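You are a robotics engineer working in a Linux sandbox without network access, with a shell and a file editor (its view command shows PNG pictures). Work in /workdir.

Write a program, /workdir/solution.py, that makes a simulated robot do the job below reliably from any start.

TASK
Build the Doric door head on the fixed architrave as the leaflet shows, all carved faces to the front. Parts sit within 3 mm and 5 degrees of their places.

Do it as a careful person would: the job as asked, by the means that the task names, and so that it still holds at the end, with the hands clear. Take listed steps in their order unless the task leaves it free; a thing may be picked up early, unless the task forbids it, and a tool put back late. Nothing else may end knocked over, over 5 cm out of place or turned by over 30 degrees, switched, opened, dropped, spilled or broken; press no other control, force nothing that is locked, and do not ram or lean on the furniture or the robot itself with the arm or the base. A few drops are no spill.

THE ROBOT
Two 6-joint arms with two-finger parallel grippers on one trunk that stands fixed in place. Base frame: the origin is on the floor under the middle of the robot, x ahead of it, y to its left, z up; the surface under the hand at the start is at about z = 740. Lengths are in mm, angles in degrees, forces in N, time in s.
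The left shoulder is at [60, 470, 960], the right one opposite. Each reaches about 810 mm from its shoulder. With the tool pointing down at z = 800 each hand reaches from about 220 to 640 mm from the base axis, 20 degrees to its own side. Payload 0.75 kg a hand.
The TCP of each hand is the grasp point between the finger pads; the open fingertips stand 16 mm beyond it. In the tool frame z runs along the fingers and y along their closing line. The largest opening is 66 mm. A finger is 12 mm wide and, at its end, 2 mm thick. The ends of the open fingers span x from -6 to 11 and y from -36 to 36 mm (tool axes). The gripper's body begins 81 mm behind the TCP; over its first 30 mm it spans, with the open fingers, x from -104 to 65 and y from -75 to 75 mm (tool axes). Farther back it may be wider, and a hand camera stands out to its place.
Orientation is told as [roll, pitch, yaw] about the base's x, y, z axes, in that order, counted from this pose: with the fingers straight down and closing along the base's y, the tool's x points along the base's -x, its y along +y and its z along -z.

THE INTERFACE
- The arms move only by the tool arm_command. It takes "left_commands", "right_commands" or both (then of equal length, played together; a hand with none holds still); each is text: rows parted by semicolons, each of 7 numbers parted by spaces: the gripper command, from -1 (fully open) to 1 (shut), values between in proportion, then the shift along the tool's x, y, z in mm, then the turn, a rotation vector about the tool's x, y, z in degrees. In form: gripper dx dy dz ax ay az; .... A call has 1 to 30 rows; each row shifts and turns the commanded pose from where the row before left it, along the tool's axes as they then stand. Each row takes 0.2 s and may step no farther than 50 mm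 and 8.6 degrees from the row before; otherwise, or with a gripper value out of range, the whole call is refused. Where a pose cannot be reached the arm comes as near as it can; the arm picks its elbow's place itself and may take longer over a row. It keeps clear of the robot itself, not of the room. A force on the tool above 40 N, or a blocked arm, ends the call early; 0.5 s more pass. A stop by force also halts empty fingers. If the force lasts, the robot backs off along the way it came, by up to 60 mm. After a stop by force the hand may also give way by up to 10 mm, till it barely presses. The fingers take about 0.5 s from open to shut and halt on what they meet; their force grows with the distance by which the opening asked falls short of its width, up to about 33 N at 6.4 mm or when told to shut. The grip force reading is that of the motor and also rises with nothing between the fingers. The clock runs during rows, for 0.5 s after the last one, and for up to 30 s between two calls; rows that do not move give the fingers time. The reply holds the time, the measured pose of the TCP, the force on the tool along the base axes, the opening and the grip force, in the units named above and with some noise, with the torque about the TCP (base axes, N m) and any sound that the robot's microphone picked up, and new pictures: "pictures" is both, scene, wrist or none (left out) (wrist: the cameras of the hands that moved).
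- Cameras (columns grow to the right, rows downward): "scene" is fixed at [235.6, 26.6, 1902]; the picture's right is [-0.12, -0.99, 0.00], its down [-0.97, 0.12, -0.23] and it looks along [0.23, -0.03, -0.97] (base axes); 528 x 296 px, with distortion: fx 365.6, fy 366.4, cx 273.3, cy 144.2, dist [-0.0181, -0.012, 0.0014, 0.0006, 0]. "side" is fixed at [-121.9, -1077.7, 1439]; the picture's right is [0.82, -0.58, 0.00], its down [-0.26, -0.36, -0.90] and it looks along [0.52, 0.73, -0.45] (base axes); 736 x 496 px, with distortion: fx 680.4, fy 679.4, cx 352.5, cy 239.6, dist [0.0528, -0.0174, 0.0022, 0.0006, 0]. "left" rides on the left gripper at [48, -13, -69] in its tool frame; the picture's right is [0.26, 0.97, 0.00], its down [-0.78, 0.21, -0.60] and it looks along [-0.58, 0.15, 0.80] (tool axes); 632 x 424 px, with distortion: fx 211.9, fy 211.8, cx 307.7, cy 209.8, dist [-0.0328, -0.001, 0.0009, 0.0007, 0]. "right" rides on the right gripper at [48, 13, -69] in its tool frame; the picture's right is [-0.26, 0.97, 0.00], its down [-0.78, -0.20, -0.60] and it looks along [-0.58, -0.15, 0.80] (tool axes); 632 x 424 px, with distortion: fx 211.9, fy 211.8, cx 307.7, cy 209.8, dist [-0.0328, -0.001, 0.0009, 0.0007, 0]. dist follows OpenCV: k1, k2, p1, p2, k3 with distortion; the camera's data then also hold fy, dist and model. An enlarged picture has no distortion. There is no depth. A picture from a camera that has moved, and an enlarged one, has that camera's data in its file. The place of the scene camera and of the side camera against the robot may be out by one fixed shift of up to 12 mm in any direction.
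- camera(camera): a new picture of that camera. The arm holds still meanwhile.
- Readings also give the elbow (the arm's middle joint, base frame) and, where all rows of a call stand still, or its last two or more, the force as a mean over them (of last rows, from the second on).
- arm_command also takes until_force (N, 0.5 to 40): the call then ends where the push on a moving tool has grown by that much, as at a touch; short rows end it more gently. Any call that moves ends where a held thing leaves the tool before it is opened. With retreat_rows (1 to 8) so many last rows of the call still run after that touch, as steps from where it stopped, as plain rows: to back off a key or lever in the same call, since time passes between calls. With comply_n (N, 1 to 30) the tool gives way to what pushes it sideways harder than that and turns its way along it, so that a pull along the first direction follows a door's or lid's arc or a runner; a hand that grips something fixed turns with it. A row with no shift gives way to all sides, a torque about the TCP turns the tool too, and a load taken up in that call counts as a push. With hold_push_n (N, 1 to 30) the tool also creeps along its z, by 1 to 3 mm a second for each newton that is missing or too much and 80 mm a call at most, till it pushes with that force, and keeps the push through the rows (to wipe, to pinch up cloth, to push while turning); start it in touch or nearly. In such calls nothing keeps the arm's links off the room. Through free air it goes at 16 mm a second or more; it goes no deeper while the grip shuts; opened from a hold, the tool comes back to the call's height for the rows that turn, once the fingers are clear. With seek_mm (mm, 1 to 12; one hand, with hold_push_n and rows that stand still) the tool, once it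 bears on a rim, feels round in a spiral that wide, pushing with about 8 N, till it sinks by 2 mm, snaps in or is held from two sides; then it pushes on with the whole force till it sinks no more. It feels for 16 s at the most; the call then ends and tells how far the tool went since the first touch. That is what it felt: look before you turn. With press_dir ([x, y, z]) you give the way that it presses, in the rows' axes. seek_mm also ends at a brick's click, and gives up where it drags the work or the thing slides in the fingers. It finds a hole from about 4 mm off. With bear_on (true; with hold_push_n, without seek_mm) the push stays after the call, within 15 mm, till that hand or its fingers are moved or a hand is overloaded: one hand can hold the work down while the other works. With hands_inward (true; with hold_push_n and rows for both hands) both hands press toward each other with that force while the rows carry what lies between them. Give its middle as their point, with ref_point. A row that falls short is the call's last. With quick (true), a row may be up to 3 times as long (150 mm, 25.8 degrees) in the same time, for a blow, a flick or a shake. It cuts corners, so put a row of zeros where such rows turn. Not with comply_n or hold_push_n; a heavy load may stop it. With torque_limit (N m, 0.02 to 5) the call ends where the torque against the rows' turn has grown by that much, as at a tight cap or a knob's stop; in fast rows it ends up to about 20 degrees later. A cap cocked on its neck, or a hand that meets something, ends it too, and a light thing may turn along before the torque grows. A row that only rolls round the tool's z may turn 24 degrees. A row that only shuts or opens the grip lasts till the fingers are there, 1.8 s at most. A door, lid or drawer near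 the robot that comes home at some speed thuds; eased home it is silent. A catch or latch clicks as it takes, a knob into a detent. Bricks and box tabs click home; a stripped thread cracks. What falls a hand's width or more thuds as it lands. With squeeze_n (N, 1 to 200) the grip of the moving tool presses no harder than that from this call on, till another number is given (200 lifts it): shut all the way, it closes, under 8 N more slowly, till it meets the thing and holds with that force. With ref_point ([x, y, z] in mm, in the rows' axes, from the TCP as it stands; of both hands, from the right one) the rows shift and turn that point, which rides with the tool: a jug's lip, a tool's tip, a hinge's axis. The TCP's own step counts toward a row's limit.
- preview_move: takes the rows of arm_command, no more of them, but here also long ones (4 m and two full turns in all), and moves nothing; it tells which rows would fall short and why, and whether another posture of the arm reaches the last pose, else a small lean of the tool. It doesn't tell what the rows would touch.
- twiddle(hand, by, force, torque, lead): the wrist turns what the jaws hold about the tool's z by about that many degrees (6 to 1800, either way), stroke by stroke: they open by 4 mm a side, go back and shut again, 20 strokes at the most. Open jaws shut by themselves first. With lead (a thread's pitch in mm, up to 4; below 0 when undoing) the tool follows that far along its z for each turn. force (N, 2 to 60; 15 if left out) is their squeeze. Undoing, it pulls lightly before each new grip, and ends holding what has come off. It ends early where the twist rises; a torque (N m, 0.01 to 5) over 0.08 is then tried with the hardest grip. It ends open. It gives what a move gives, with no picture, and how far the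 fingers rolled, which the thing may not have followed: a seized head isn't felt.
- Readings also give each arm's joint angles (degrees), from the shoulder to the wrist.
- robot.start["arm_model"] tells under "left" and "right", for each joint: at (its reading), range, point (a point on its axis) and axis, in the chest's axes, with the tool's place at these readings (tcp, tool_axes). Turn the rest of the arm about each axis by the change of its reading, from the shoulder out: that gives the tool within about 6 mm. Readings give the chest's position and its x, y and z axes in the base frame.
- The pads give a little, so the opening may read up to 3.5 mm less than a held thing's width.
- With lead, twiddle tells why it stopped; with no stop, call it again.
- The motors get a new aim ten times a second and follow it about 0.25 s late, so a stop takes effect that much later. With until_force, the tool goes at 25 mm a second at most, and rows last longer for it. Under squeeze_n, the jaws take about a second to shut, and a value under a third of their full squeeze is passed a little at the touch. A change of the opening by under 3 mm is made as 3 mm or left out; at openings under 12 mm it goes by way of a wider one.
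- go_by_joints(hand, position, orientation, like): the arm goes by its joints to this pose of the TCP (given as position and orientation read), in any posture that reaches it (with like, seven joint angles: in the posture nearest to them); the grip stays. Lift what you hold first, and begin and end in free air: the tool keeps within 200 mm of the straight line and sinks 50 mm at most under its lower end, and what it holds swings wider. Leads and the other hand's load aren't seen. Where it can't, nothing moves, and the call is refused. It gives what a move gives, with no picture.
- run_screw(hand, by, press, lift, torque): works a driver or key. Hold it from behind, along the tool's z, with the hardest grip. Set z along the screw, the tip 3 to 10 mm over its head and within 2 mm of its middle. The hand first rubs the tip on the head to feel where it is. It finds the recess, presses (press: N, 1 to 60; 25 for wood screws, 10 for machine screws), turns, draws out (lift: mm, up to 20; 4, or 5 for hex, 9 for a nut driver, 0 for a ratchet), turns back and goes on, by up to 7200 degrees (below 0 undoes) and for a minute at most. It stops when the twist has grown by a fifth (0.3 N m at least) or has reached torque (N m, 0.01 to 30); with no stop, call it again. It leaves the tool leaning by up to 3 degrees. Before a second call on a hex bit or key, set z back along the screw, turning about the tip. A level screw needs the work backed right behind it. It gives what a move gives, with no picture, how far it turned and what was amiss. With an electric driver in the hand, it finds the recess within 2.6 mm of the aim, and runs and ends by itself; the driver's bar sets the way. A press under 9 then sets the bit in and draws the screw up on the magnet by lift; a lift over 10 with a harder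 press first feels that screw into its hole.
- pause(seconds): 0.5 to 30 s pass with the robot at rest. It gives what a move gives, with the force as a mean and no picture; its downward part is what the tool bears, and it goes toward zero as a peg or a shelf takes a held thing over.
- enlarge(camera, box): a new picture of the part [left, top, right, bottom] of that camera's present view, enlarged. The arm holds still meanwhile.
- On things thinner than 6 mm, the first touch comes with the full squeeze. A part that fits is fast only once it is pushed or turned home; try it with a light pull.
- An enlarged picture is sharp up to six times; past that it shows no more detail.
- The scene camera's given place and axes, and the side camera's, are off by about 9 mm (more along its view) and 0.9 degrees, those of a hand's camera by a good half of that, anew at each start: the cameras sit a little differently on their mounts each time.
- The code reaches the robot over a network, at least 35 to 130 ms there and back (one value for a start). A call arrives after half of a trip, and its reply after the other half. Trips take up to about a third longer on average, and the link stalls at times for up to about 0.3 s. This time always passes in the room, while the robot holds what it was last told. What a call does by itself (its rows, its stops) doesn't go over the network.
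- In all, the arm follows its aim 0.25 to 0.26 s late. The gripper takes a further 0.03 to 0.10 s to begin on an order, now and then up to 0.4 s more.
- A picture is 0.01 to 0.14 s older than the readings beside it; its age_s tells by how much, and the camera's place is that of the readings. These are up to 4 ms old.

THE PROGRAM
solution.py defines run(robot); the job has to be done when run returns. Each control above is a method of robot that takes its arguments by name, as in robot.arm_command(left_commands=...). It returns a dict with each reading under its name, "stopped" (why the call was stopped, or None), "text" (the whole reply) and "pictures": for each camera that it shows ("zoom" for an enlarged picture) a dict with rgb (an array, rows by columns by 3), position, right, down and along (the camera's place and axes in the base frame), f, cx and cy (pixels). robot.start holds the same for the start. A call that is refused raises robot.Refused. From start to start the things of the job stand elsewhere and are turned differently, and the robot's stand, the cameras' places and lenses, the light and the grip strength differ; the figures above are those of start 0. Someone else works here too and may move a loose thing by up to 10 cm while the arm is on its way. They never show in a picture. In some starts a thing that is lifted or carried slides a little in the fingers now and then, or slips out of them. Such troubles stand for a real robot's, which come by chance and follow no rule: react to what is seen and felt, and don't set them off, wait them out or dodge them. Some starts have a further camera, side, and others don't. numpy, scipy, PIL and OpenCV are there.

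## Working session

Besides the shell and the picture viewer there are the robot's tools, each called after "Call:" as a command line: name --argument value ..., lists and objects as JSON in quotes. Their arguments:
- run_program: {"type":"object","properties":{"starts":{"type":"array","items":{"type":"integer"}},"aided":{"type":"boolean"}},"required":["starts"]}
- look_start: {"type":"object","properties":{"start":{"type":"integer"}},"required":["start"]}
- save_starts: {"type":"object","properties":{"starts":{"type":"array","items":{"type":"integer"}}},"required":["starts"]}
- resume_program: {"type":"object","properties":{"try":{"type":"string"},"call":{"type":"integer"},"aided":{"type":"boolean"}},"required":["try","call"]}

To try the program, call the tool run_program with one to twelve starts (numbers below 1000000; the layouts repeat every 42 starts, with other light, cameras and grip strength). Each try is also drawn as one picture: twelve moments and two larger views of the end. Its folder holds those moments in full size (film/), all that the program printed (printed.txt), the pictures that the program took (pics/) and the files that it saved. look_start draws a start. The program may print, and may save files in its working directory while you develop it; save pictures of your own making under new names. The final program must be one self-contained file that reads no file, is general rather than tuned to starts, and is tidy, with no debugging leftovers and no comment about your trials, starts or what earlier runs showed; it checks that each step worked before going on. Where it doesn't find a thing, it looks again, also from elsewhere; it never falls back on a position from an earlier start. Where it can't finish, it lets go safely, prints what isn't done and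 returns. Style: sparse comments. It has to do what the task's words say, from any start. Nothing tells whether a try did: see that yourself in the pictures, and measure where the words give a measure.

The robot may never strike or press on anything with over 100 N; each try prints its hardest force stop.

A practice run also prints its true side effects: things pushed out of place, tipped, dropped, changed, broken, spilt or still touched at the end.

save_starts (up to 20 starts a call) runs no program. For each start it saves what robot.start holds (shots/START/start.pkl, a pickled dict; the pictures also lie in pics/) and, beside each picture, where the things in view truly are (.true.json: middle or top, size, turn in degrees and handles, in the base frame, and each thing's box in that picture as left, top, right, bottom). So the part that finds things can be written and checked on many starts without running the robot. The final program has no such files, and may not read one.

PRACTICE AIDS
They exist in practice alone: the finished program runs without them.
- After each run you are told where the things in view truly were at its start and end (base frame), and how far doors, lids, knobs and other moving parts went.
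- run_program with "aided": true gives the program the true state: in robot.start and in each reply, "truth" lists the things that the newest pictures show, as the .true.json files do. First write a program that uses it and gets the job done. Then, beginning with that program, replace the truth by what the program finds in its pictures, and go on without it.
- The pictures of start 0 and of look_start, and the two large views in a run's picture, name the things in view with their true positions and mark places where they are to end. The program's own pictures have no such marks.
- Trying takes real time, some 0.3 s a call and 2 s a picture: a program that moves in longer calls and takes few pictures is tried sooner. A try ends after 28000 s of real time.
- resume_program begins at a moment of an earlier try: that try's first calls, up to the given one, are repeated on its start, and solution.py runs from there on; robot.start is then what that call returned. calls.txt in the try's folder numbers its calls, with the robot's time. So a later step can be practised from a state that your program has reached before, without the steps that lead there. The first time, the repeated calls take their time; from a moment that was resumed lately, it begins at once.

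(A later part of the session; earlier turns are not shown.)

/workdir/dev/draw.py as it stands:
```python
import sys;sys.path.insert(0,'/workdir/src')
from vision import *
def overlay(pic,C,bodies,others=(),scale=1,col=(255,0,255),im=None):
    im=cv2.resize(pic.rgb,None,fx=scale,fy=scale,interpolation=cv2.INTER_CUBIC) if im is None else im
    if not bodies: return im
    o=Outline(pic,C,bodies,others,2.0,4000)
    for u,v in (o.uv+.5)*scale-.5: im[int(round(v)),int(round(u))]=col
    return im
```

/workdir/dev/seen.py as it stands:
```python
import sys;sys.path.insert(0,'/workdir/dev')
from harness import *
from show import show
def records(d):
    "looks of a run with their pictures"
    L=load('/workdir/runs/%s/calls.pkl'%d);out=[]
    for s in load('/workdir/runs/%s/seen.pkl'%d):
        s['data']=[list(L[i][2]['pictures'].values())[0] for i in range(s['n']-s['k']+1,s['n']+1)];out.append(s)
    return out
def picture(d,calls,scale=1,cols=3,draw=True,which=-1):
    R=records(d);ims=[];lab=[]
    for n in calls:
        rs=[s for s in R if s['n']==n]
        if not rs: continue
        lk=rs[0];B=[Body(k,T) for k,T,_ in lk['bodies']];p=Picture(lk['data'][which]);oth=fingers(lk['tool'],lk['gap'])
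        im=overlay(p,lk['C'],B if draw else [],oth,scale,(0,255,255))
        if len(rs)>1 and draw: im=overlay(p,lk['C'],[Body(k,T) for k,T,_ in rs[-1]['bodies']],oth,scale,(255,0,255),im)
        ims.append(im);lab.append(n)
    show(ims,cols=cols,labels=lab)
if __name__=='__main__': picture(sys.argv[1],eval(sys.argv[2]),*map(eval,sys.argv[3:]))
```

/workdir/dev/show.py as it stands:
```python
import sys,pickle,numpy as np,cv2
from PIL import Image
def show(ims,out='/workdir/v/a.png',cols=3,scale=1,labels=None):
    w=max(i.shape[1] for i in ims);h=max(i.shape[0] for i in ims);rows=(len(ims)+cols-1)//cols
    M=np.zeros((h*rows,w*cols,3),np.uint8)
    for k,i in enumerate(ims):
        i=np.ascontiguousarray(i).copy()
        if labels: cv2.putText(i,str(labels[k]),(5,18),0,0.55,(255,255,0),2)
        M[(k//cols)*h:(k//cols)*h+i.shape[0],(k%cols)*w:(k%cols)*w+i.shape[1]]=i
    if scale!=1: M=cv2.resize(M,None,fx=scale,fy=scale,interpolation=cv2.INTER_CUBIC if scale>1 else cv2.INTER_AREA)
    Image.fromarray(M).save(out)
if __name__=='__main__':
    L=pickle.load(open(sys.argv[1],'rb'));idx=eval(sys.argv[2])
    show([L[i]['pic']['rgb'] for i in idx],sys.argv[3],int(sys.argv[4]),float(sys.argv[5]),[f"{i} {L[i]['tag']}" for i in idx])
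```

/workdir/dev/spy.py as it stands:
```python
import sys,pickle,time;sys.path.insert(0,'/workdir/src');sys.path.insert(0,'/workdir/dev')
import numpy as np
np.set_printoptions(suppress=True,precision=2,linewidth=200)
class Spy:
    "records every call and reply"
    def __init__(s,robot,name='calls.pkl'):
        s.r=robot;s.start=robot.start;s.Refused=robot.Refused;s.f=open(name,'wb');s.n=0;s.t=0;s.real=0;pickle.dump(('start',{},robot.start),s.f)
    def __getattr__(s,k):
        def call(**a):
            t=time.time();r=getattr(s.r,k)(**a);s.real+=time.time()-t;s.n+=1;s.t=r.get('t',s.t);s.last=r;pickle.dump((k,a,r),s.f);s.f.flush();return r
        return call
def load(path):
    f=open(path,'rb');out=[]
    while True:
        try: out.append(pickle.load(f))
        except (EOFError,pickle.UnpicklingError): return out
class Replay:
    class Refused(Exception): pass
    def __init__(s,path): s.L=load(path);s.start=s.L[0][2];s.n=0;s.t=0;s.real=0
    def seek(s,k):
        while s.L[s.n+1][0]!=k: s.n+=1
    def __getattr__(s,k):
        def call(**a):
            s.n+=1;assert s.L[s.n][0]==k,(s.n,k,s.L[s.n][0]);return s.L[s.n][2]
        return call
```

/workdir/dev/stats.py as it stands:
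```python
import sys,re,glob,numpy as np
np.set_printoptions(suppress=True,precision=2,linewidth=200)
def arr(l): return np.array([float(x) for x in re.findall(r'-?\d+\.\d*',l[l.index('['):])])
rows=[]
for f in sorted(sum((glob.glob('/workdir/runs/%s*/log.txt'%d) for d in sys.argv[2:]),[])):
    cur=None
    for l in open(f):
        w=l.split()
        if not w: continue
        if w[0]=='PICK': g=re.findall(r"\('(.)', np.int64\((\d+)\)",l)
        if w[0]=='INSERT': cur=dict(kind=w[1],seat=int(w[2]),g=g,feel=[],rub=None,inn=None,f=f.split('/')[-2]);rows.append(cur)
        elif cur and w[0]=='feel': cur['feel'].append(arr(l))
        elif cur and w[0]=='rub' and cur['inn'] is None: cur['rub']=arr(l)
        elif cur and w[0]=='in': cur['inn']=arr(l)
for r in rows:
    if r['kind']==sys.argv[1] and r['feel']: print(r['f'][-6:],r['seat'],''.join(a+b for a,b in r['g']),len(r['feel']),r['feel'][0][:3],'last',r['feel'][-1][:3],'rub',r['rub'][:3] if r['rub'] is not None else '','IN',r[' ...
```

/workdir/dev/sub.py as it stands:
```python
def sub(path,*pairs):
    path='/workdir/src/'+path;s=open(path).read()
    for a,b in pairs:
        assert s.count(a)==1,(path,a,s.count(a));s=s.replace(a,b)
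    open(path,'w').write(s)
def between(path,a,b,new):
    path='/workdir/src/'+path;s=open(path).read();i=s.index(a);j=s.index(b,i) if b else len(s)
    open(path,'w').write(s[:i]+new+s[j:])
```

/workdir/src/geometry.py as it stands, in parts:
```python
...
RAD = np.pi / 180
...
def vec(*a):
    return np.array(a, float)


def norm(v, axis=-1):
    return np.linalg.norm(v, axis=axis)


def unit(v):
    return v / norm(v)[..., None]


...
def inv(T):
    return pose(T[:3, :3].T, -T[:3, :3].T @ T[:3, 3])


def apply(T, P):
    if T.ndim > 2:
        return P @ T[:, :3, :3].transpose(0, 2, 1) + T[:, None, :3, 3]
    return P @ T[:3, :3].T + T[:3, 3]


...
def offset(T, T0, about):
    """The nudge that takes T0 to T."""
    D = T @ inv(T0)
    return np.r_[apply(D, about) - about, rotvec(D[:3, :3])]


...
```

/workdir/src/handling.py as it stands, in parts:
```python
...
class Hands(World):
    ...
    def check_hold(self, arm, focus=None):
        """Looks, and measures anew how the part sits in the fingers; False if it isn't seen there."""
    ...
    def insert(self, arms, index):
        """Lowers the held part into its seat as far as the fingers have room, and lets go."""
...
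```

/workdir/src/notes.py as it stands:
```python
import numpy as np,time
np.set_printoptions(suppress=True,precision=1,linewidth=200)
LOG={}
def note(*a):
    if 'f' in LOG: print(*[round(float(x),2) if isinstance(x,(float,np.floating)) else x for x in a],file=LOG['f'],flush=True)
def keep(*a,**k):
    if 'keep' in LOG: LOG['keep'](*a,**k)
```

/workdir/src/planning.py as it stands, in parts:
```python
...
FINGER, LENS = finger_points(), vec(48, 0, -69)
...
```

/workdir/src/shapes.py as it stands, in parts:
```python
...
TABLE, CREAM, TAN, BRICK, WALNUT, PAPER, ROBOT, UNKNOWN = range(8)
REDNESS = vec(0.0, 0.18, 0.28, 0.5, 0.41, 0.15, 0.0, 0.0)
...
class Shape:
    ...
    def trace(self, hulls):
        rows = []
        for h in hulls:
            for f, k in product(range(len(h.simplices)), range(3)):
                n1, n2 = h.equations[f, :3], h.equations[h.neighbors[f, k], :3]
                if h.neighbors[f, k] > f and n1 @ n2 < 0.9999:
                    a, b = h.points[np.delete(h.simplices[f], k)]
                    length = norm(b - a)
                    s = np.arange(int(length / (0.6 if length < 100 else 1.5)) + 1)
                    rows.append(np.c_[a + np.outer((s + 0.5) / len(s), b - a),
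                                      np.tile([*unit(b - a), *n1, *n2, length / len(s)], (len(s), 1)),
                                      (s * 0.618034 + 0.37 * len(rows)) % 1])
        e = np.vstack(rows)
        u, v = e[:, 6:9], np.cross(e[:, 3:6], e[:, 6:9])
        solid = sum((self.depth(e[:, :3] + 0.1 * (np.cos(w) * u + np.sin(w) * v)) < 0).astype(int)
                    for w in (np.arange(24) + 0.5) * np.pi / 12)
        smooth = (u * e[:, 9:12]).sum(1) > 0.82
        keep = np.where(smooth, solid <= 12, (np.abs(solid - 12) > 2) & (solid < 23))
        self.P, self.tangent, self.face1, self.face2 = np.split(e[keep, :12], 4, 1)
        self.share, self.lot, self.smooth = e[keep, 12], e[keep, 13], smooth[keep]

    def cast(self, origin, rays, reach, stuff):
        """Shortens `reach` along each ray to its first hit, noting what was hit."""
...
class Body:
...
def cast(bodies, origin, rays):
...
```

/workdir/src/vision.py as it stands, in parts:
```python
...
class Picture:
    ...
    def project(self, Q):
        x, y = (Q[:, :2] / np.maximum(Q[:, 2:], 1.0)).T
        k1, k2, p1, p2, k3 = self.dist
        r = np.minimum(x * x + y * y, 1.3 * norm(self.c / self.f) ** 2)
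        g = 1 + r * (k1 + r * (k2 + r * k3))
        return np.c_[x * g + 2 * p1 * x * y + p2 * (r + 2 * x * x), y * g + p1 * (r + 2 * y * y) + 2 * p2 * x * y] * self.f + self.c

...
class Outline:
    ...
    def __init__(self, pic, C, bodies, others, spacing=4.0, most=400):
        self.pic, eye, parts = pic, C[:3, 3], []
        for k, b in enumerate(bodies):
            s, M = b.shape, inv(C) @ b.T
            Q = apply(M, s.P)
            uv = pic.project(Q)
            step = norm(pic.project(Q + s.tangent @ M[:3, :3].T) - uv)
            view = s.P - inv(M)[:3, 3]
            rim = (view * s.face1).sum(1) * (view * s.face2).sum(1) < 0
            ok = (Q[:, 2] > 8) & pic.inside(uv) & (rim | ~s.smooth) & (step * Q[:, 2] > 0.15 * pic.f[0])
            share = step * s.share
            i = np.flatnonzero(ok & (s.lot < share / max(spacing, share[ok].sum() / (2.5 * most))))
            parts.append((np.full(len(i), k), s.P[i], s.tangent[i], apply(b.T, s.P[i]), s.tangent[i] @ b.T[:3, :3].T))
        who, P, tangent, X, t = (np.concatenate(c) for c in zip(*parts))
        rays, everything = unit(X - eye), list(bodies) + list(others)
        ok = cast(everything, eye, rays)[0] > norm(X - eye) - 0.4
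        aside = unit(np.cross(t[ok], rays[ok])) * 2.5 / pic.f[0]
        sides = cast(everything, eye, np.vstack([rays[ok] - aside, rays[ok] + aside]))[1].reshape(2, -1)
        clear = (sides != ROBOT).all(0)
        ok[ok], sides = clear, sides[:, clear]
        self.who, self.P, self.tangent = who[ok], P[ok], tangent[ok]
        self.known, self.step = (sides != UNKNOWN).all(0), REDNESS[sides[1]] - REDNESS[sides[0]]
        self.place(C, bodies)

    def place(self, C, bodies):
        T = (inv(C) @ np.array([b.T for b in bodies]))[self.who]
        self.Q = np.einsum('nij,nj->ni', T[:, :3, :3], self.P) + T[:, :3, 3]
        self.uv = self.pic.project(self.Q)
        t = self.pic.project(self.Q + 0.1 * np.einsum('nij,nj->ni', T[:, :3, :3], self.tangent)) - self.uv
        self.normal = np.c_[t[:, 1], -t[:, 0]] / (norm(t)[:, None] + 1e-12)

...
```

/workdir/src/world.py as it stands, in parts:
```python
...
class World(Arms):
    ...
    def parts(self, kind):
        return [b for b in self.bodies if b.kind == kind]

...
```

View /workdir/v/a.png

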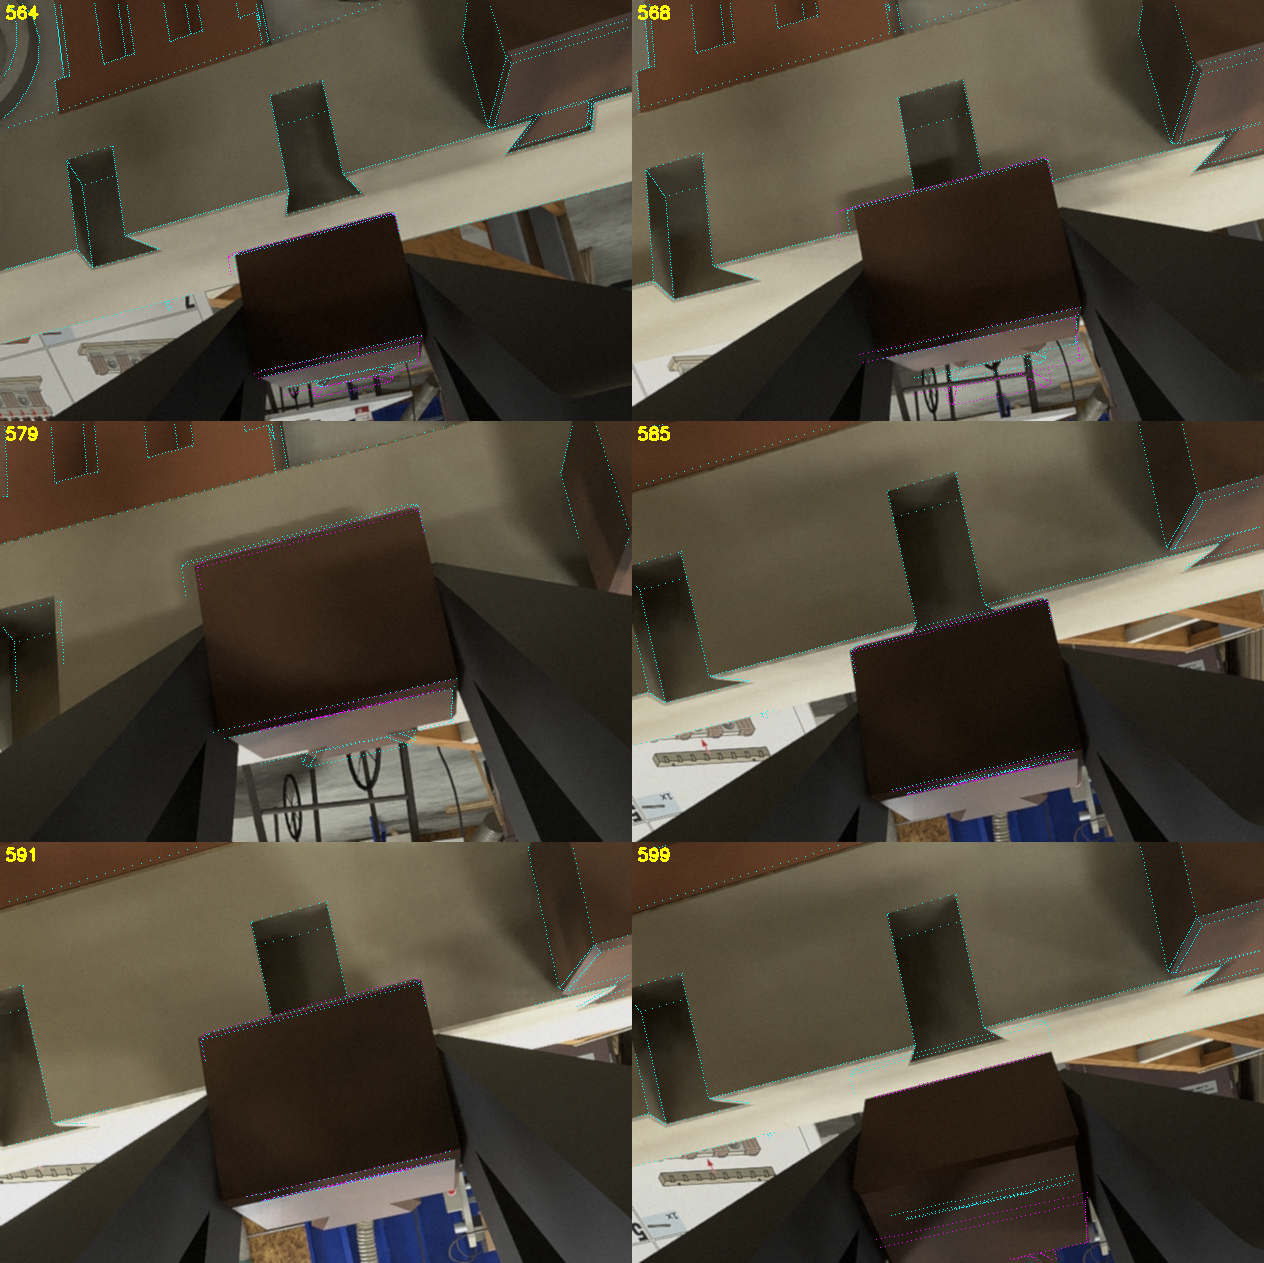

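```bash
cd /workdir; cat > dev/holds.py <<'E'
"hold estimates of a kind through each carry, relative to the pick's estimate, in the part's axes"
import sys;sys.path.insert(0,'/workdir/dev')
from harness import *
import re
def episodes(d,kind):
    S=load('/workdir/runs/%s/seen.pkl'%d);eps=[];prev=None
    for i,s in enumerate(S):
        if s['tag']!='look': continue
        h=s['held']
        if h is None or s['bodies'][h][0]!=kind: prev=None;continue
        if prev!=h: eps.append([])
        prev=h;eps[-1].append(s)
    return eps
if __name__=='__main__':
  for d in sys.argv[2:]:
    for e in episodes(d,sys.argv[1]):
        H=[inv(s['tool'])@s['bodies'][s['held']][1] for s in e];H0=H[0]
        z=inv(H0)[:3,2];eye=apply(inv(H0),LENS)
        print(d[-2:],e[0]['n'],e[0]['arm'][0],'tilt%4.0f'%(np.arctan2(z[1],-z[2])/RAD),eye.round(),' '.join('[%.1f %.1f %.1f|%.0f]'%(*offset(inv(H0)@h,np.eye(4),vec(0,5,0))[:4],) for h in H[1:6]))
E
python dev/holds.py dentil 022_start9 022_start10 022_start11 022_start12 022_start8
```

```text
t9 431 r tilt  20 [  0. -82.  71.] [0.4 -0.5 -0.0|-1] [0.6 -0.5 0.1|-1] [0.6 -0.6 0.2|-1]
t9 455 l tilt  20 [  0. -83.  72.] [0.3 0.3 0.7|-1] [0.5 -0.2 0.8|-1] [0.5 -0.3 0.8|-1]
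t9 483 r tilt  20 [  0. -83.  72.] [0.6 0.3 -0.2|-1] [0.6 -0.2 0.4|-1] [0.4 -0.2 0.1|-1]
t9 512 l tilt  25 [ -0. -87.  66.] [0.3 -0.2 1.1|-1] [0.4 -0.3 1.0|-1] [0.3 -0.2 0.9|-1]
t9 534 l tilt  50 [  -0. -101.   29.] [0.4 -0.2 1.9|1] [0.4 -1.7 3.0|2] [0.1 -1.7 2.0|-0]
t9 561 r tilt  45 [  -0. -101.   38.] [0.5 -1.1 0.6|-0] [0.7 -3.2 2.8|3] [0.9 -3.8 3.1|4] [0.8 1.0 -4.8|-11] [0.7 1.5 -4.5|-11]
t9 643 l tilt  55 [   0. -102.   22.] [-0.1 0.8 0.6|0] [0.1 0.3 1.1|2] [0.1 0.9 1.1|2]
t9 672 r tilt  40 [ -0. -98.  46.] [0.0 -1.0 -2.7|-7] [0.5 -2.1 1.2|-0] [0.8 -2.4 1.2|-0]
10 394 l tilt  20 [ -0. -82.  71.] [-0.4 -0.6 0.9|-0] [-0.7 -0.5 0.3|-2] [-0.6 -0.5 0.2|-2]
10 417 r tilt  20 [ -0. -82.  72.] [-0.4 -0.2 0.4|-1] [-0.8 -0.1 -0.1|-2] [-0.7 -0.3 -0.1|-2]
10 448 r tilt  20 [  0. -83.  71.] [-0.2 0.6 0.2|-1] [-1.2 -0.2 0.8|-1] [-1.5 -0.2 0.8|-1]
10 474 l tilt  20 [  0. -83.  71.] [-0.4 0.5 0.5|-1] [-0.5 0.4 0.5|-1] [-0.7 0.1 0.5|-1]
10 500 r tilt  40 [ -0. -98.  45.] [-0.7 -1.1 -0.2|-0] [-1.7 -1.6 0.2|-1] [-1.7 -2.0 0.3|-1]
10 526 l tilt  40 [ -0. -98.  44.] [-0.1 -1.2 -1.1|-5] [-0.2 -1.8 1.5|-0] [-0.3 -2.3 1.4|-1]
10 553 r tilt  40 [ -0. -98.  44.] [-0.6 0.6 -0.0|1] [-1.2 -1.8 1.1|-1] [-1.5 -2.0 1.0|-1]
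10 576 r tilt  55 [  -0. -102.   23.] [-0.8 1.4 1.8|3] [-0.8 1.2 1.6|1] [-0.2 1.5 -0.3|-3]
11 403 r tilt  20 [ -0. -82.  73.] [0.1 -0.2 -0.0|-1] [-0.1 -0.4 0.2|-1] [0.0 -0.2 0.1|-1]
11 430 l tilt  20 [ -0. -82.  72.] [-0.3 0.5 0.9|-1] [-0.3 0.7 0.4|-2] [-0.3 0.6 0.3|-2]
11 476 l tilt  45 [  0. -99.  37.] [0.2 -0.5 -0.4|-1] [-0.2 -0.8 0.2|-0] [0.1 -1.4 0.2|-1]
11 502 r tilt  50 [   0. -101.   30.] [0.0 -0.7 -1.6|-3] [0.4 -4.7 -1.0|-4]
11 536 r tilt   5 [  0. -65.  88.] [-0.1 -0.1 -0.7|-1] [-0.2 -0.1 -0.7|-1] [-0.2 -0.1 -0.7|-1]
11 564 r tilt  35 [  0. -95.  51.] [-0.0 -0.8 -0.3|-1] [0.0 -1.7 0.1|-1] [-0.1 -1.7 0.3|-1]
11 590 r tilt  30 [  0. -90.  58.] [0.1 -0.8 0.1|-1] [-0.3 -1.6 0.6|-1] [-0.3 -1.7 0.5|-1]
11 620 l tilt  25 [  0. -87.  65.] [0.2 -0.3 0.2|-1] [-0.1 -1.5 -2.2|-5] [0.0 -1.6 -1.8|-5]
11 650 l tilt  55 [  -0. -102.   21.] [0.1 0.5 -0.3|-2] [-0.2 -0.5 0.6|-1] [-0.4 -1.2 0.1|-2]
11 698 l tilt  30 [  0. -93.  59.] [-0.2 -0.0 2.4|2] [0.3 -1.2 3.0|2] [0.3 -1.0 2.9|2]
12 350 r tilt  20 [ -0. -82.  70.] [-0.2 -0.0 0.3|-1] [-0.1 -0.8 0.4|-1] [0.0 -0.7 0.3|-1]
12 381 l tilt  20 [ -0. -83.  72.] [-0.2 0.3 1.7|-1] [-0.3 -0.0 1.2|-1] [-0.3 -0.1 1.2|-1]
12 412 r tilt  20 [ -0. -83.  72.] [0.3 -0.0 0.0|-1] [-0.2 -0.4 0.2|-2] [-0.2 -0.6 0.4|-1]
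12 440 l tilt  25 [ -0. -88.  65.] [0.1 -0.5 1.4|-0] [-0.5 -0.5 0.9|-1] [-0.5 -0.6 1.1|-1]
12 470 r tilt  25 [ -0. -87.  66.] [-0.1 0.1 -0.5|-1] [-0.2 -0.8 0.3|-1] [-0.2 -0.8 0.4|-1]
12 500 r tilt  35 [  0. -96.  53.] [0.3 0.4 1.6|-1] [0.0 -1.2 2.6|-1] [-0.0 -1.3 2.6|-1]
12 526 r tilt  55 [  -0. -102.   23.] [0.2 0.6 1.8|3] [0.3 0.9 1.4|2] [0.3 0.6 0.5|-1]
12 559 l tilt  40 [ -0. -99.  44.] [-0.2 -1.1 1.1|-1] [-0.4 -1.2 1.3|-1] [-0.5 -1.4 1.4|-1]
12 607 l tilt  25 [ -0. -87.  67.] [-0.6 0.4 2.3|0] [-1.0 0.0 3.1|-0] [-1.0 -0.5 2.7|-1]
t8 450 r tilt  20 [ -0. -83.  72.] [-0.0 -0.5 -0.1|-1] [0.0 -0.5 0.0|-1] [-0.0 -0.5 0.2|-1]
t8 483 r tilt  20 [ -0. -83.  72.] [-0.2 -0.5 -0.3|-1] [-0.4 -1.3 -3.1|-5] [-0.4 -1.3 -3.0|-5]
t8 512 l tilt  20 [ -0. -81.  71.] [-0.5 -0.7 0.1|-1] [-0.9 -0.9 0.1|-1] [-1.0 -0.9 -0.0|-1]
t8 544 l tilt  30 [  0. -90.  58.] [-0.6 -1.7 0.4|-1] [-0.7 -2.2 -2.2|-3] [-0.6 -2.3 -2.0|-3]
t8 571 r tilt  40 [ -0. -98.  46.] [-0.4 -1.1 -0.1|-0] [-1.1 -3.2 -3.6|-4] [-1.0 -3.5 -3.6|-4]
t8 594 l tilt  50 [  -0. -101.   30.] [-0.3 -0.5 0.2|1] [0.2 -2.0 1.2|2] [0.1 -2.1 1.1|2]
t8 622 r tilt  40 [  0. -98.  45.] [-0.1 -1.3 -0.1|-1] [-0.7 -1.8 0.4|-0] [-0.7 -2.0 0.4|-0]
t8 648 l tilt  20 [  0.   4. 104.] [1.2 1.3 1.0|0]
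t8 664 l tilt  20 [ -0. -83.  70.] [-0.8 -0.6 0.4|-1] [-1.0 -0.9 0.5|-1] [-0.9 -1.0 0.6|-1]
```

```bash
cd /workdir; cat > /tmp/c2.py <<'E'
import sys;sys.path.insert(0,'/workdir/dev')
from seen import *
ims=[];lab=[]
for d,ns in (('022_start12',(357,566)),('022_start10',(401,533))):
  R=records(d)
  for n in ns:
    lk=min([s for s in R if s['tag']=='look' and s['k']==2],key=lambda s:abs(s['n']-n));p=Picture(lk['data'][-1]);rs=[s for s in R if s['n']==lk['n']]
    b=Body('dentil',rs[-1]['bodies'][0][1]);uv=p.project(apply(inv(lk['C'])@b.T,b.shape.corners));c=((uv.min(0)+uv.max(0))/2).astype(int)
    p.rgb=(255*(p.rgb/255.)**0.55).astype('u1')
    im=overlay(p,lk['C'],[b],[],2,(0,255,255));im=cv2.warpAffine(im,np.c_[np.eye(2),vec(320,290)-2*c],(640,580));ims.append(im);lab.append(lk['n'])
show(ims,cols=2,labels=lab)
E
python /tmp/c2.py
```

```text
(no output)
```

View /workdir/v/a.png

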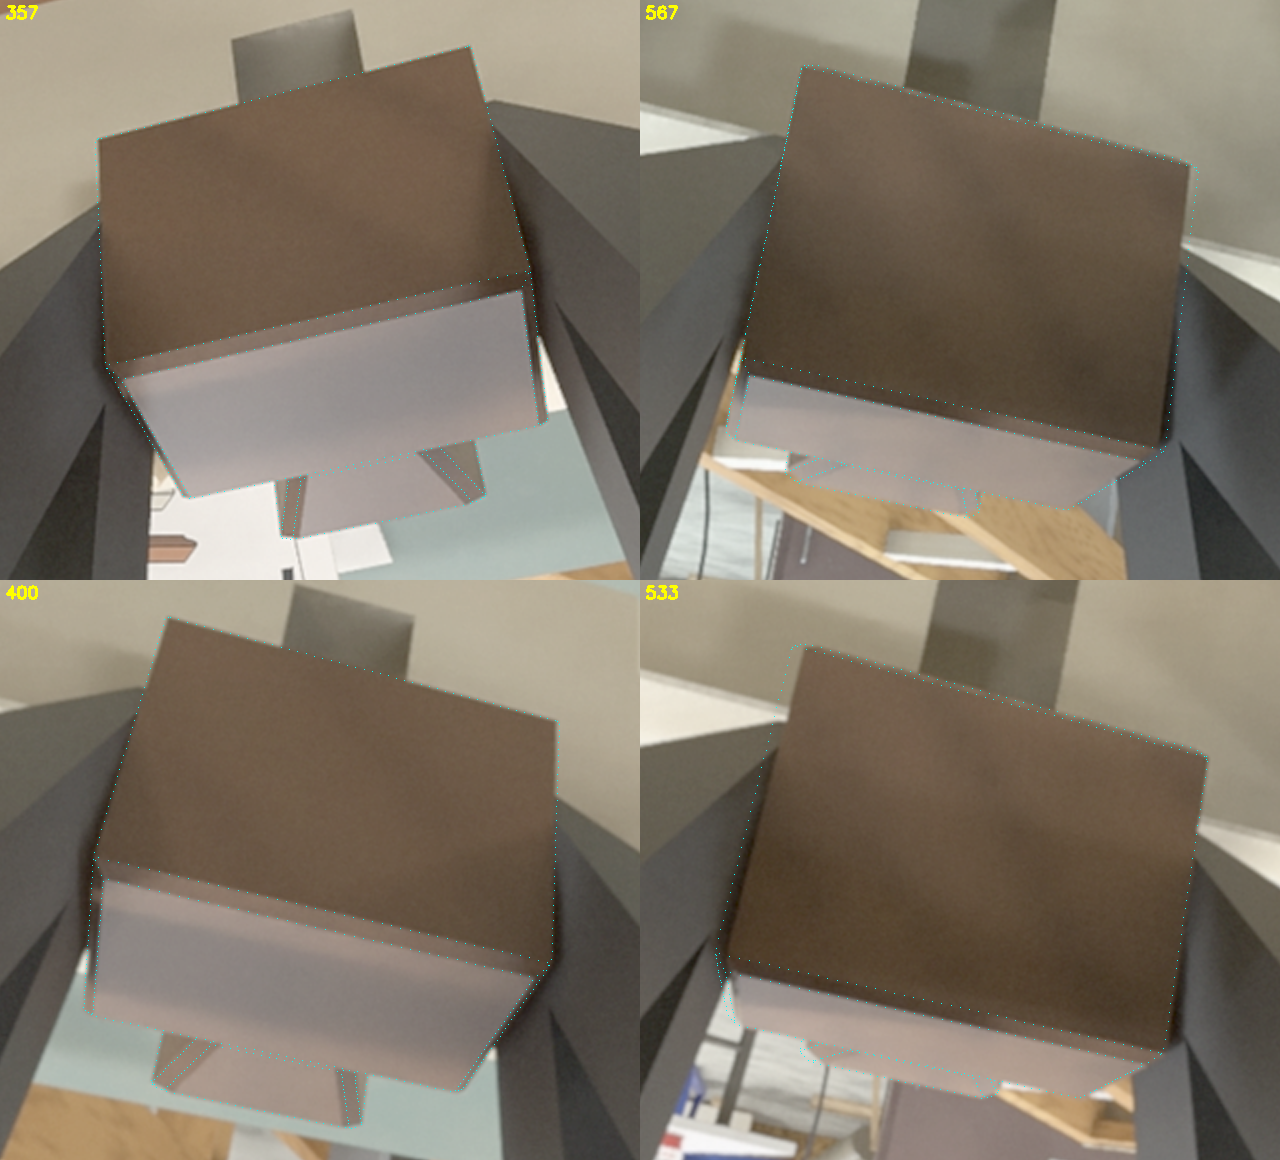

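```bash
cd /workdir; python - <<'E'
import sys;sys.path.insert(0,'dev')
from sub import *
sub('shapes.py',("""        smooth = (u * e[:, 9:12]).sum(1) > 0.82
""","""        # gentle creases and those of a chamfer that faces down show only on the outline
        smooth = ((u * e[:, 9:12]).sum(1) > 0.82) | (np.abs(e[:, [8, 11]] + 0.7) < 0.05).any(1)
"""))
between('vision.py',"            parts.append((np.full(len(i), k)","    def place(","""            parts.append((np.full(len(i), k), s.P[i], s.tangent[i], apply(b.T, s.P[i]), s.tangent[i] @ b.T[:3, :3].T, rim[i]))
        who, P, tangent, X, t, rim = (np.concatenate(c) for c in zip(*parts))
        rays, everything, distance = unit(X - eye), list(bodies) + list(others), norm(X - eye)
        i = np.flatnonzero(cast(everything, eye, rays)[0] > distance - 0.4)
        aside = unit(np.cross(t[i], rays[i])) / pic.f[0]
        if len(i) > 8:
            # of edges that fall together in the picture, one counts
            near, j = cKDTree(rays[i]).query(rays[i], 8)
            rank = distance[i] - 1000 * rim[i]
            covered = (np.abs((rays[i][j] * aside[:, None]).sum(2)) * pic.f[0] ** 2 < 1.5) & (near * pic.f[0] < 3 * spacing)
            covered &= (np.abs((aside[j] * aside[:, None]).sum(2)) * pic.f[0] ** 2 > 0.97) & (rank[j] < rank[:, None])
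            single = ~(covered & (norm(np.cross(X[i][j] - X[i, None], t[i, None])) > 0.3)).any(1)
            i, aside = i[single], aside[single]
        sides = cast(everything, eye, np.vstack([rays[i] - 2.5 * aside, rays[i] + 2.5 * aside]))[1].reshape(2, -1)
        clear = (sides != ROBOT).all(0)
        i, sides = i[clear], sides[:, clear]
        self.who, self.P, self.tangent = who[i], P[i], tangent[i]
        self.known, self.step = (sides != UNKNOWN).all(0), REDNESS[sides[1]] - REDNESS[sides[0]]
        self.place(C, bodies)

""")
E
cat > dev/rehold.py <<'E'
"runs check_hold anew on recorded looks"
import sys;sys.path.insert(0,'/workdir/dev')
from seen import *
from holds import episodes
class A:
    def tool(s): return s.T
class H(Job):
    def __init__(s): s.reseated=Counter()
    def look(s,*a,**k): pass
def scene(lk):
    J=H();J.bodies=[Body(k,T.copy()) for k,T,_ in lk['bodies']]
    for b,(_,_,s) in zip(J.bodies,lk['bodies']): b.seat=s;b.facing=99
    J.frame=J.parts('architrave')[0];a=A();a.T=lk['tool'];a.gap=lk['gap'];a.name=lk['arm'];a.held=None if lk['held'] is None else J.bodies[lk['held']];J.both=[a]
    J.sight=[Picture(x) for x in lk['data']],lk['C'];return J,a
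if __name__=='__main__':
  for d in sys.argv[2:]:
    R={s['n']:s for s in records(d) if s['tag']=='look'}
    for e in episodes(d,sys.argv[1]):
        H0=hold=inv(e[0]['tool'])@e[0]['bodies'][e[0]['held']][1];out=[];z=inv(H0)[:3,2]
        for s in e[:6]:
            J,a=scene(R[s['n']]);a.hold=hold;a.held.T=a.T@hold;sc=[];old=J.inspect
            J.inspect=lambda *x,**k:(sc.append(old(*x,**k)),sc[-1])[1]
            ok=J.check_hold(a);hold=a.hold
            out.append('[%.1f %.1f %.1f|%.0f]'%(*offset(inv(H0)@hold,np.eye(4),vec(0,5,0))[:4],)+'/'.join('%.0f'%(100*v) for v in sc))
        print(d[-2:],e[0]['n'],e[0]['arm'][0],'%3.0f'%(np.arctan2(z[1],-z[2])/RAD),' '.join(out))
E
python dev/rehold.py dentil 022_start9 022_start10 022_start11 022_start8
```

```text
t9 431 r  20 [0.3 -0.4 -0.1|-1]37 [0.6 -0.5 -0.0|-1]48 [0.6 -0.6 0.1|-1]46 [0.6 -0.7 0.1|-1]47
t9 455 l  20 [0.5 0.3 0.3|-1]43 [0.5 -0.3 0.7|-1]51 [0.5 -0.3 0.7|-1]49 [0.5 -0.3 0.7|-1]52
t9 483 r  20 [0.5 0.1 -0.3|-1]39 [0.5 -0.2 0.1|-1]43 [0.5 -0.2 0.2|-1]44 [0.5 -0.2 0.2|-1]45
t9 512 l  25 [0.2 0.0 0.8|-1]42 [0.3 -0.2 1.0|-1]42 [0.3 -0.2 0.9|-1]41 [0.2 -0.2 0.9|-1]44
t9 534 l  50 [0.4 0.0 2.4|2]40 [0.4 -1.7 3.0|2]49 [0.4 -1.6 2.0|-0]51 [0.4 -1.6 2.0|-0]49
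t9 561 r  45 [0.2 -1.0 0.5|-0]37 [0.7 -1.8 0.9|-0]40 [0.8 -2.3 1.0|-0]39 [0.7 -1.6 2.1|2]36 [0.8 -0.9 2.1|3]40 [0.9 -0.6 2.0|3]39
t9 643 l  55 [0.2 0.4 0.6|-0]63 [0.1 -2.5 -0.3|-4]57 [0.1 -1.9 0.1|-3]54 [0.3 -1.8 0.2|-3]58
t9 672 r  40 [0.2 -1.9 0.9|-0]39 [0.5 -2.1 1.1|-0]39 [0.0 -2.2 1.1|-1]33 [0.0 -2.4 1.1|-1]34
10 394 l  20 [-0.4 -0.7 0.8|-0]44 [-0.7 -0.5 0.1|-2]51 [-0.7 -0.5 0.1|-2]48 [-0.8 -0.5 0.1|-2]52
10 417 r  20 [-0.2 -0.2 0.1|-1]41 [-1.0 -0.2 -0.1|-2]48 [-0.8 -0.2 -0.1|-2]47 [-0.7 -0.2 -0.1|-2]52
10 448 r  20 [-0.1 0.4 0.1|-1]47 [-1.2 -0.2 0.7|-1]42 [-1.5 -0.2 0.8|-1]41 [-0.9 -0.2 0.8|-1]47
10 474 l  20 [-0.2 0.5 0.4|-1]41 [-0.6 0.3 0.3|-1]46 [-0.6 0.2 0.5|-1]46 [-0.6 0.2 0.5|-1]51
10 500 r  40 [-0.3 -1.2 -0.0|-1]42 [-1.2 -1.5 0.1|-1]43 [-1.8 -1.8 0.3|-1]40 [-1.7 -1.8 0.3|-1]38
10 526 l  40 [-0.2 -1.6 1.5|-0]44 [-1.1 -3.4 3.8|4]40 [-1.1 -3.9 4.0|4]32/34 [-0.9 -3.8 4.1|4]31/30
10 553 r  40 [-0.3 -0.5 0.3|-1]43 [-0.9 -1.7 1.0|-1]45 [-1.5 -1.7 1.0|-1]38 [-1.6 -1.9 1.1|-1]41
10 576 r  55 [-0.4 -0.4 2.0|1]58 [-0.9 1.2 1.6|1]44 [-0.4 1.5 1.5|1]42 [-0.1 1.5 1.4|1]45
11 403 r  20 [0.2 -0.1 -0.2|-1]45 [0.0 -0.3 0.1|-1]41 [0.0 -0.2 0.1|-1]41 [0.1 -0.3 0.1|-1]42
11 430 l  20 [-0.0 0.6 0.4|-1]35 [-0.3 0.6 0.2|-2]44 [-0.4 0.6 0.3|-2]46 [-0.4 0.6 0.3|-2]48
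11 476 l  45 [0.1 -0.2 -0.4|-1]42 [-0.1 -0.8 0.1|-0]48 [0.1 -1.2 0.1|-1]43 [0.6 -1.3 0.2|-1]42
11 502 r  50 [0.0 -1.2 0.6|2]43 [0.1 -2.4 0.3|-0]36 [0.1 -1.5 0.2|1]45
11 536 r   5 [-0.0 -0.0 -0.9|-1]47 [-0.2 0.0 -0.7|-1]38 [-0.1 0.1 -0.7|-1]38 [-0.2 0.0 -0.5|-1]38
11 564 r  35 [-0.0 -0.7 -0.4|-1]40 [0.1 -1.4 0.2|-1]31/33 [-0.1 -1.7 0.2|-1]31/35 [-0.2 -1.6 0.2|-1]29/31
11 590 r  30 [-0.2 -0.7 0.2|-1]34 [-0.3 -1.2 0.4|-1]32/25 [-0.3 -1.3 0.5|-1]33/24 [-0.3 -1.3 0.5|-1]30/22
11 620 l  25 [-0.0 -0.2 -0.0|-1]42 [-0.1 -1.3 -2.2|-5]44 [-0.0 -1.3 -2.0|-5]37 [-0.0 -1.3 -2.0|-5]40
11 650 l  55 [0.1 -0.8 0.7|-1]56 [-0.2 -0.7 0.1|-2]46 [-0.3 -1.1 0.0|-2]52 [-0.2 -1.2 0.1|-2]54
11 698 l  30 [-0.1 -1.1 2.0|-1]30/31 [0.3 -2.3 2.4|-2]32/40 [0.3 -2.3 2.4|-2]33/32 [0.3 -2.3 2.4|-2]31/39
t8 450 r  20 [0.0 -0.1 -0.3|-1]53 [-0.0 -0.4 0.0|-1]49 [-0.0 -0.4 0.1|-1]47 [-0.0 -0.4 0.1|-1]48
t8 483 r  20 [-0.2 -0.2 -0.4|-1]45 [-0.4 -1.1 -3.1|-5]50 [-0.4 -1.2 -3.1|-5]44 [-0.4 -1.3 -3.0|-5]44
t8 512 l  20 [-0.6 -0.6 -0.2|-1]45 [-0.9 -0.9 -0.0|-1]57 [-1.0 -0.9 0.0|-1]55 [-1.0 -0.9 -0.1|-1]59
t8 544 l  30 [-0.6 -1.1 0.4|-1]46 [-0.8 -2.0 -2.4|-3]45 [-0.8 -2.0 -2.4|-3]43 [-0.9 -2.1 -2.3|-3]41
t8 571 r  40 [-0.5 -1.0 -0.3|-0]41 [-1.6 -3.2 -3.5|-4]41 [-1.7 -3.5 -3.4|-4]41 [-1.8 -3.5 -3.4|-5]43
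t8 594 l  50 [-0.4 -0.4 0.8|2]47 [-0.3 -1.3 0.1|-0]54 [-1.1 -1.6 0.2|-0]51 [-1.1 -1.6 0.2|-0]51
t8 622 r  40 [-0.1 -1.2 -0.0|-0]46 [-0.7 -1.8 0.4|-0]47 [-1.3 -1.9 0.4|-0]39 [-1.4 -2.1 0.5|-1]41
t8 648 l  20 [0.9 1.2 -0.1|-0]48 [1.0 1.3 -0.6|-0]51
t8 664 l  20 [-0.6 -0.7 0.3|-1]48 [-1.0 -0.9 0.5|-1]54 [-1.0 -1.0 0.6|-1]53 [-1.0 -1.0 0.6|-1]55
```

```bash
cd /workdir; python dev/stats.py dentil 022 | cut -c1-190; sed -i "s/for d,ns in .*/for d,ns in (('022_start11',(570,596)),('022_start10',(506,533))):/" /tmp/c2.py; sed -i "s/b=Body('dentil',rs\[-1\]\['bodies'\]\[0\]\[1\]);/J,a=scene(lk);a.hold=inv(a.T)@a.held.T;J.check_hold(a);b=a.held;/; s/from seen import/from rehold import/" /tmp/c2.py; python /tmp/c2.py
```

```text
tart10 0 l33 3 [ 0.3 -0.1 -5.2] last [0.5 0.2 3.4] rub  IN [ 0.9 -0.4  3.2  0.4  1.2  0.2]
tart10 6 r33 4 [-0.3 -0.6 -3.7] last [-0.5 -0.5  3.5] rub  IN [-0.6 -0.2  3.3  0.3 -0.7  0.3]
tart10 7 r33 2 [ 0.4 -0.2 -4.2] last [ 0.1 -1.   3.5] rub  IN [ 0.3  0.2  3.5  0.7 -0.1  1. ]
tart10 1 l33 4 [-0.1  0.4 -4.3] last [0.5 0.1 3. ] rub  IN [ 0.9 -0.4  3.5 -0.5  0.5 -0.3]
tart10 4 r41 2 [-0.2 -0.2 -6.2] last [ 1.1 -0.8  6.7] rub  IN [ 0.9 -0.7  7.   0.5 -0.6 -0.1]
tart10 2 l41 5 [ 0.1  0.  -4.2] last [1.  0.4 3.5] rub  IN [ 1.2  0.3  4.  -1.1  0.3 -0.2]
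tart10 5 r41 2 [ 0.6 -0.3 -2.8] last [ 0.7 -0.5  3.5] rub  IN [ 0.8 -0.4  3.9 -0.  -0.2 -0.1]
tart10 3 r47 7 [ 0.3  0.3 -3.9] last [-0.3  0.2  1.8] rub [-1.   0.4  7.2] IN [-0.9  0.3  7.1  0.   0.7  0.5]
tart11 6 r33 3 [ 0.9  0.5 -2.8] last [-0.2 -0.3  2.8] rub  IN [-0.  -0.2  2.7 -0.8  1.1  0.1]
tart11 0 l33 4 [-0.  -0.  -4.2] last [ 0.  -0.2  2.9] rub  IN [ 0.  -0.1  2.5  1.2  0.9  0.1]
tart11 2 l43 2 [ 0.6  0.2 -4.2] last [ 0.7 -0.5  6. ] rub  IN [ 1.   0.1  5.7 -0.  -0.4  1. ]
tart11 7 r27 5 [ 1.2  0.9 -3.1] last [0.8 0.4 2.5] rub  IN [ 0.3  0.3  2.2  0.3 -0.8 -0. ]
tart11 4 r39 4 [-0.4 -1.  -6.9] last [1.3 0.3 3.7] rub  IN [ 1.2  0.2  3.1  0.6 -1.2  0.1]
tart11 5 r37 5 [ 0.2  0.8 -4.1] last [-0.2 -0.4  3.9] rub  IN [-0.2  0.1  3.2  0.9 -0.2  0.2]
tart11 1 l35 6 [-0.7 -0.  -4. ] last [-0.   0.2  7. ] rub  IN [0.4 0.1 6.5 0.8 1.1 0.4]
tart11 3 l47 3 [-0.4  0.3 -3.8] last [ 0.8 -0.1  3.5] rub  IN [ 2.  -0.1  3.  -0.3  0.1 -0. ]
tart11 1 l37 5 [-0.  -0.1 -3.8] last [-0.8  0.2  4.3] rub  IN [-0.1  0.3  3.8 -0.7 -0.  -0.4]
tart12 6 r33 5 [-0.  -0.2 -4.2] last [0.6 0.1 3.9] rub  IN [ 0.2  0.1  4.1  0.2  1.4 -0.2]
tart12 0 l33 2 [ 0.3 -0.4 -1.9] last [-0.1 -0.4  2.9] rub  IN [ 0.  -0.4  3.5 -0.3 -0.  -0.3]
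tart12 7 r33 3 [ 1.1  0.  -0.6] last [1.9 0.5 4.1] rub  IN [1.3 0.6 4.  0.7 0.  0.3]
tart12 1 l35 3 [ 0.6 -0.1 -4.7] last [ 0.4 -0.   3.1] rub  IN [ 0.5 -0.   3.5  0.4  1.7  0.3]
tart12 5 r35 3 [-0.1 -1.  -5.3] last [-0.2  0.   5.2] rub  IN [-0.2  0.   5.3  1.2 -0.4  0.7]
tart12 4 r39 2 [-0.2 -1.3 -5.2] last [1.2 0.4 5.8] rub  IN [ 1.4  0.3  6.2 -0.2 -0.5 -0.4]
tart12 3 r47 7 [ 0.1 -0.8 -3.9] last [-0.6  0.5  1.1] rub [0.4 0.2 7.9] IN [-0.8  0.3  8.1 -0.3 -0.8  0. ]
tart12 2 l41 2 [-0.2 -0.  -3.5] last [1.1 0.1 4.4] rub  IN [ 1.  -0.   5.2 -0.3  0.5 -0.2]
tart12 1 l35 3 [ 0.7 -0.4 -3.8] last [-0.1  0.3  2.8] rub  IN [-0.4  0.2  3.2  0.7  0.4  0.3]
start8 7 r33 6 [ 1.2  0.6 -4.3] last [-0.  -0.3  3.6] rub  IN [-0.1 -0.1  3.4 -1.2  1.5 -0.4]
start8 6 r33 5 [ 0.5  0.6 -4.1] last [-0.5 -0.4  3.1] rub  IN [-0.8 -0.3  2.3 -0.3  1.4 -0.2]
start8 0 l33 5 [ 0.   0.2 -3.1] last [ 0.1 -0.2  5.7] rub  IN [ 0.3 -0.2  5.4 -1.  -0.3 -0.3]
start8 2 l37 4 [ 0.1 -0.3 -4.4] last [ 0.6 -0.2  3. ] rub  IN [ 0.9  0.1  3.2  0.3  0.4 -0.1]
start8 4 r41 2 [ 0.1  0.  -6. ] last [ 1.7 -0.3  3.9] rub  IN [ 1.5 -0.2  3.2 -0.4  0.1 -0.5]
start8 3 l45 3 [ 0.4  1.3 -2.8] last [2.1 0.2 5.9] rub  IN [ 2.1 -0.2  5.5 -0.6  0.2 -0.8]
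start8 5 r41 3 [-0.3  0.6 -3.7] last [ 1.  -0.2  5.3] rub  IN [ 1.  -0.1  4.8 -0.  -0.1  0.1]
start8 1 l33 4 [ 0.3  0.4 -2.5] last [ 0.3 -0.5  3.5] rub  IN [ 0.3 -0.3  3.3 -0.9  0.5  0. ]
start9 7 r33 2 [-0.  -0.3 -5. ] last [0.8 0.4 4.1] rub  IN [ 0.5  0.3  4.1  0.3  0.4 -0.2]
start9 1 l33 2 [ 0.1  0.1 -4.5] last [0.4 0.2 4.5] rub  IN [0.2 0.  4.8 0.1 0.8 0.3]
start9 6 r33 7 [-0.3 -0.2 -4. ] last [-0.1 -0.   2.8] rub  IN [ 0.5  0.1  2.6 -0.4  0.8 -0. ]
start9 0 l35 2 [-0.  -0.1 -3.1] last [-0.6  0.3  3.6] rub  IN [-0.3  0.2  4.1 -0.   0.1  0. ]
start9 3 l45 4 [ 0.2  0.2 -3.6] last [ 0.5 -0.2  3.2] rub  IN [ 0.5 -0.4  3.6  0.4  0.8 -0.1]
start9 4 r43 7 [ 0.4  0.  -4. ] last [ 0.8 -0.3 -2.2] rub [ 5.6  1.  10.1] IN [  1.1   0.7  17.    1.1 -16.3   1.3]
start9 4 r43 2 [ 0.8  0.3 -4.3] last [ 0.5 -1.   2.8] rub  IN [ 0.7 -1.6  2.8  0.1  0.  -1.5]
start9 4 r43 2 [ 2.  -1.5 -2.3] last [0.5 0.5 3.6] rub  IN [ 0.1  0.4  3.7 -0.8  2.9 -0.3]
start9 2 l47 5 [ 1.2  0.2 -2.4] last [-0.2 -0.4  4.5] rub  IN [-0.3 -0.3  6.3 -0.6 -4.  -0.5]
start9 4 r41 2 [-0.8  0.2 -5.4] last [0.1 0.5 3.4] rub  IN [ 0.2  0.3  3.2  0.4  0.1 -0.3]
```

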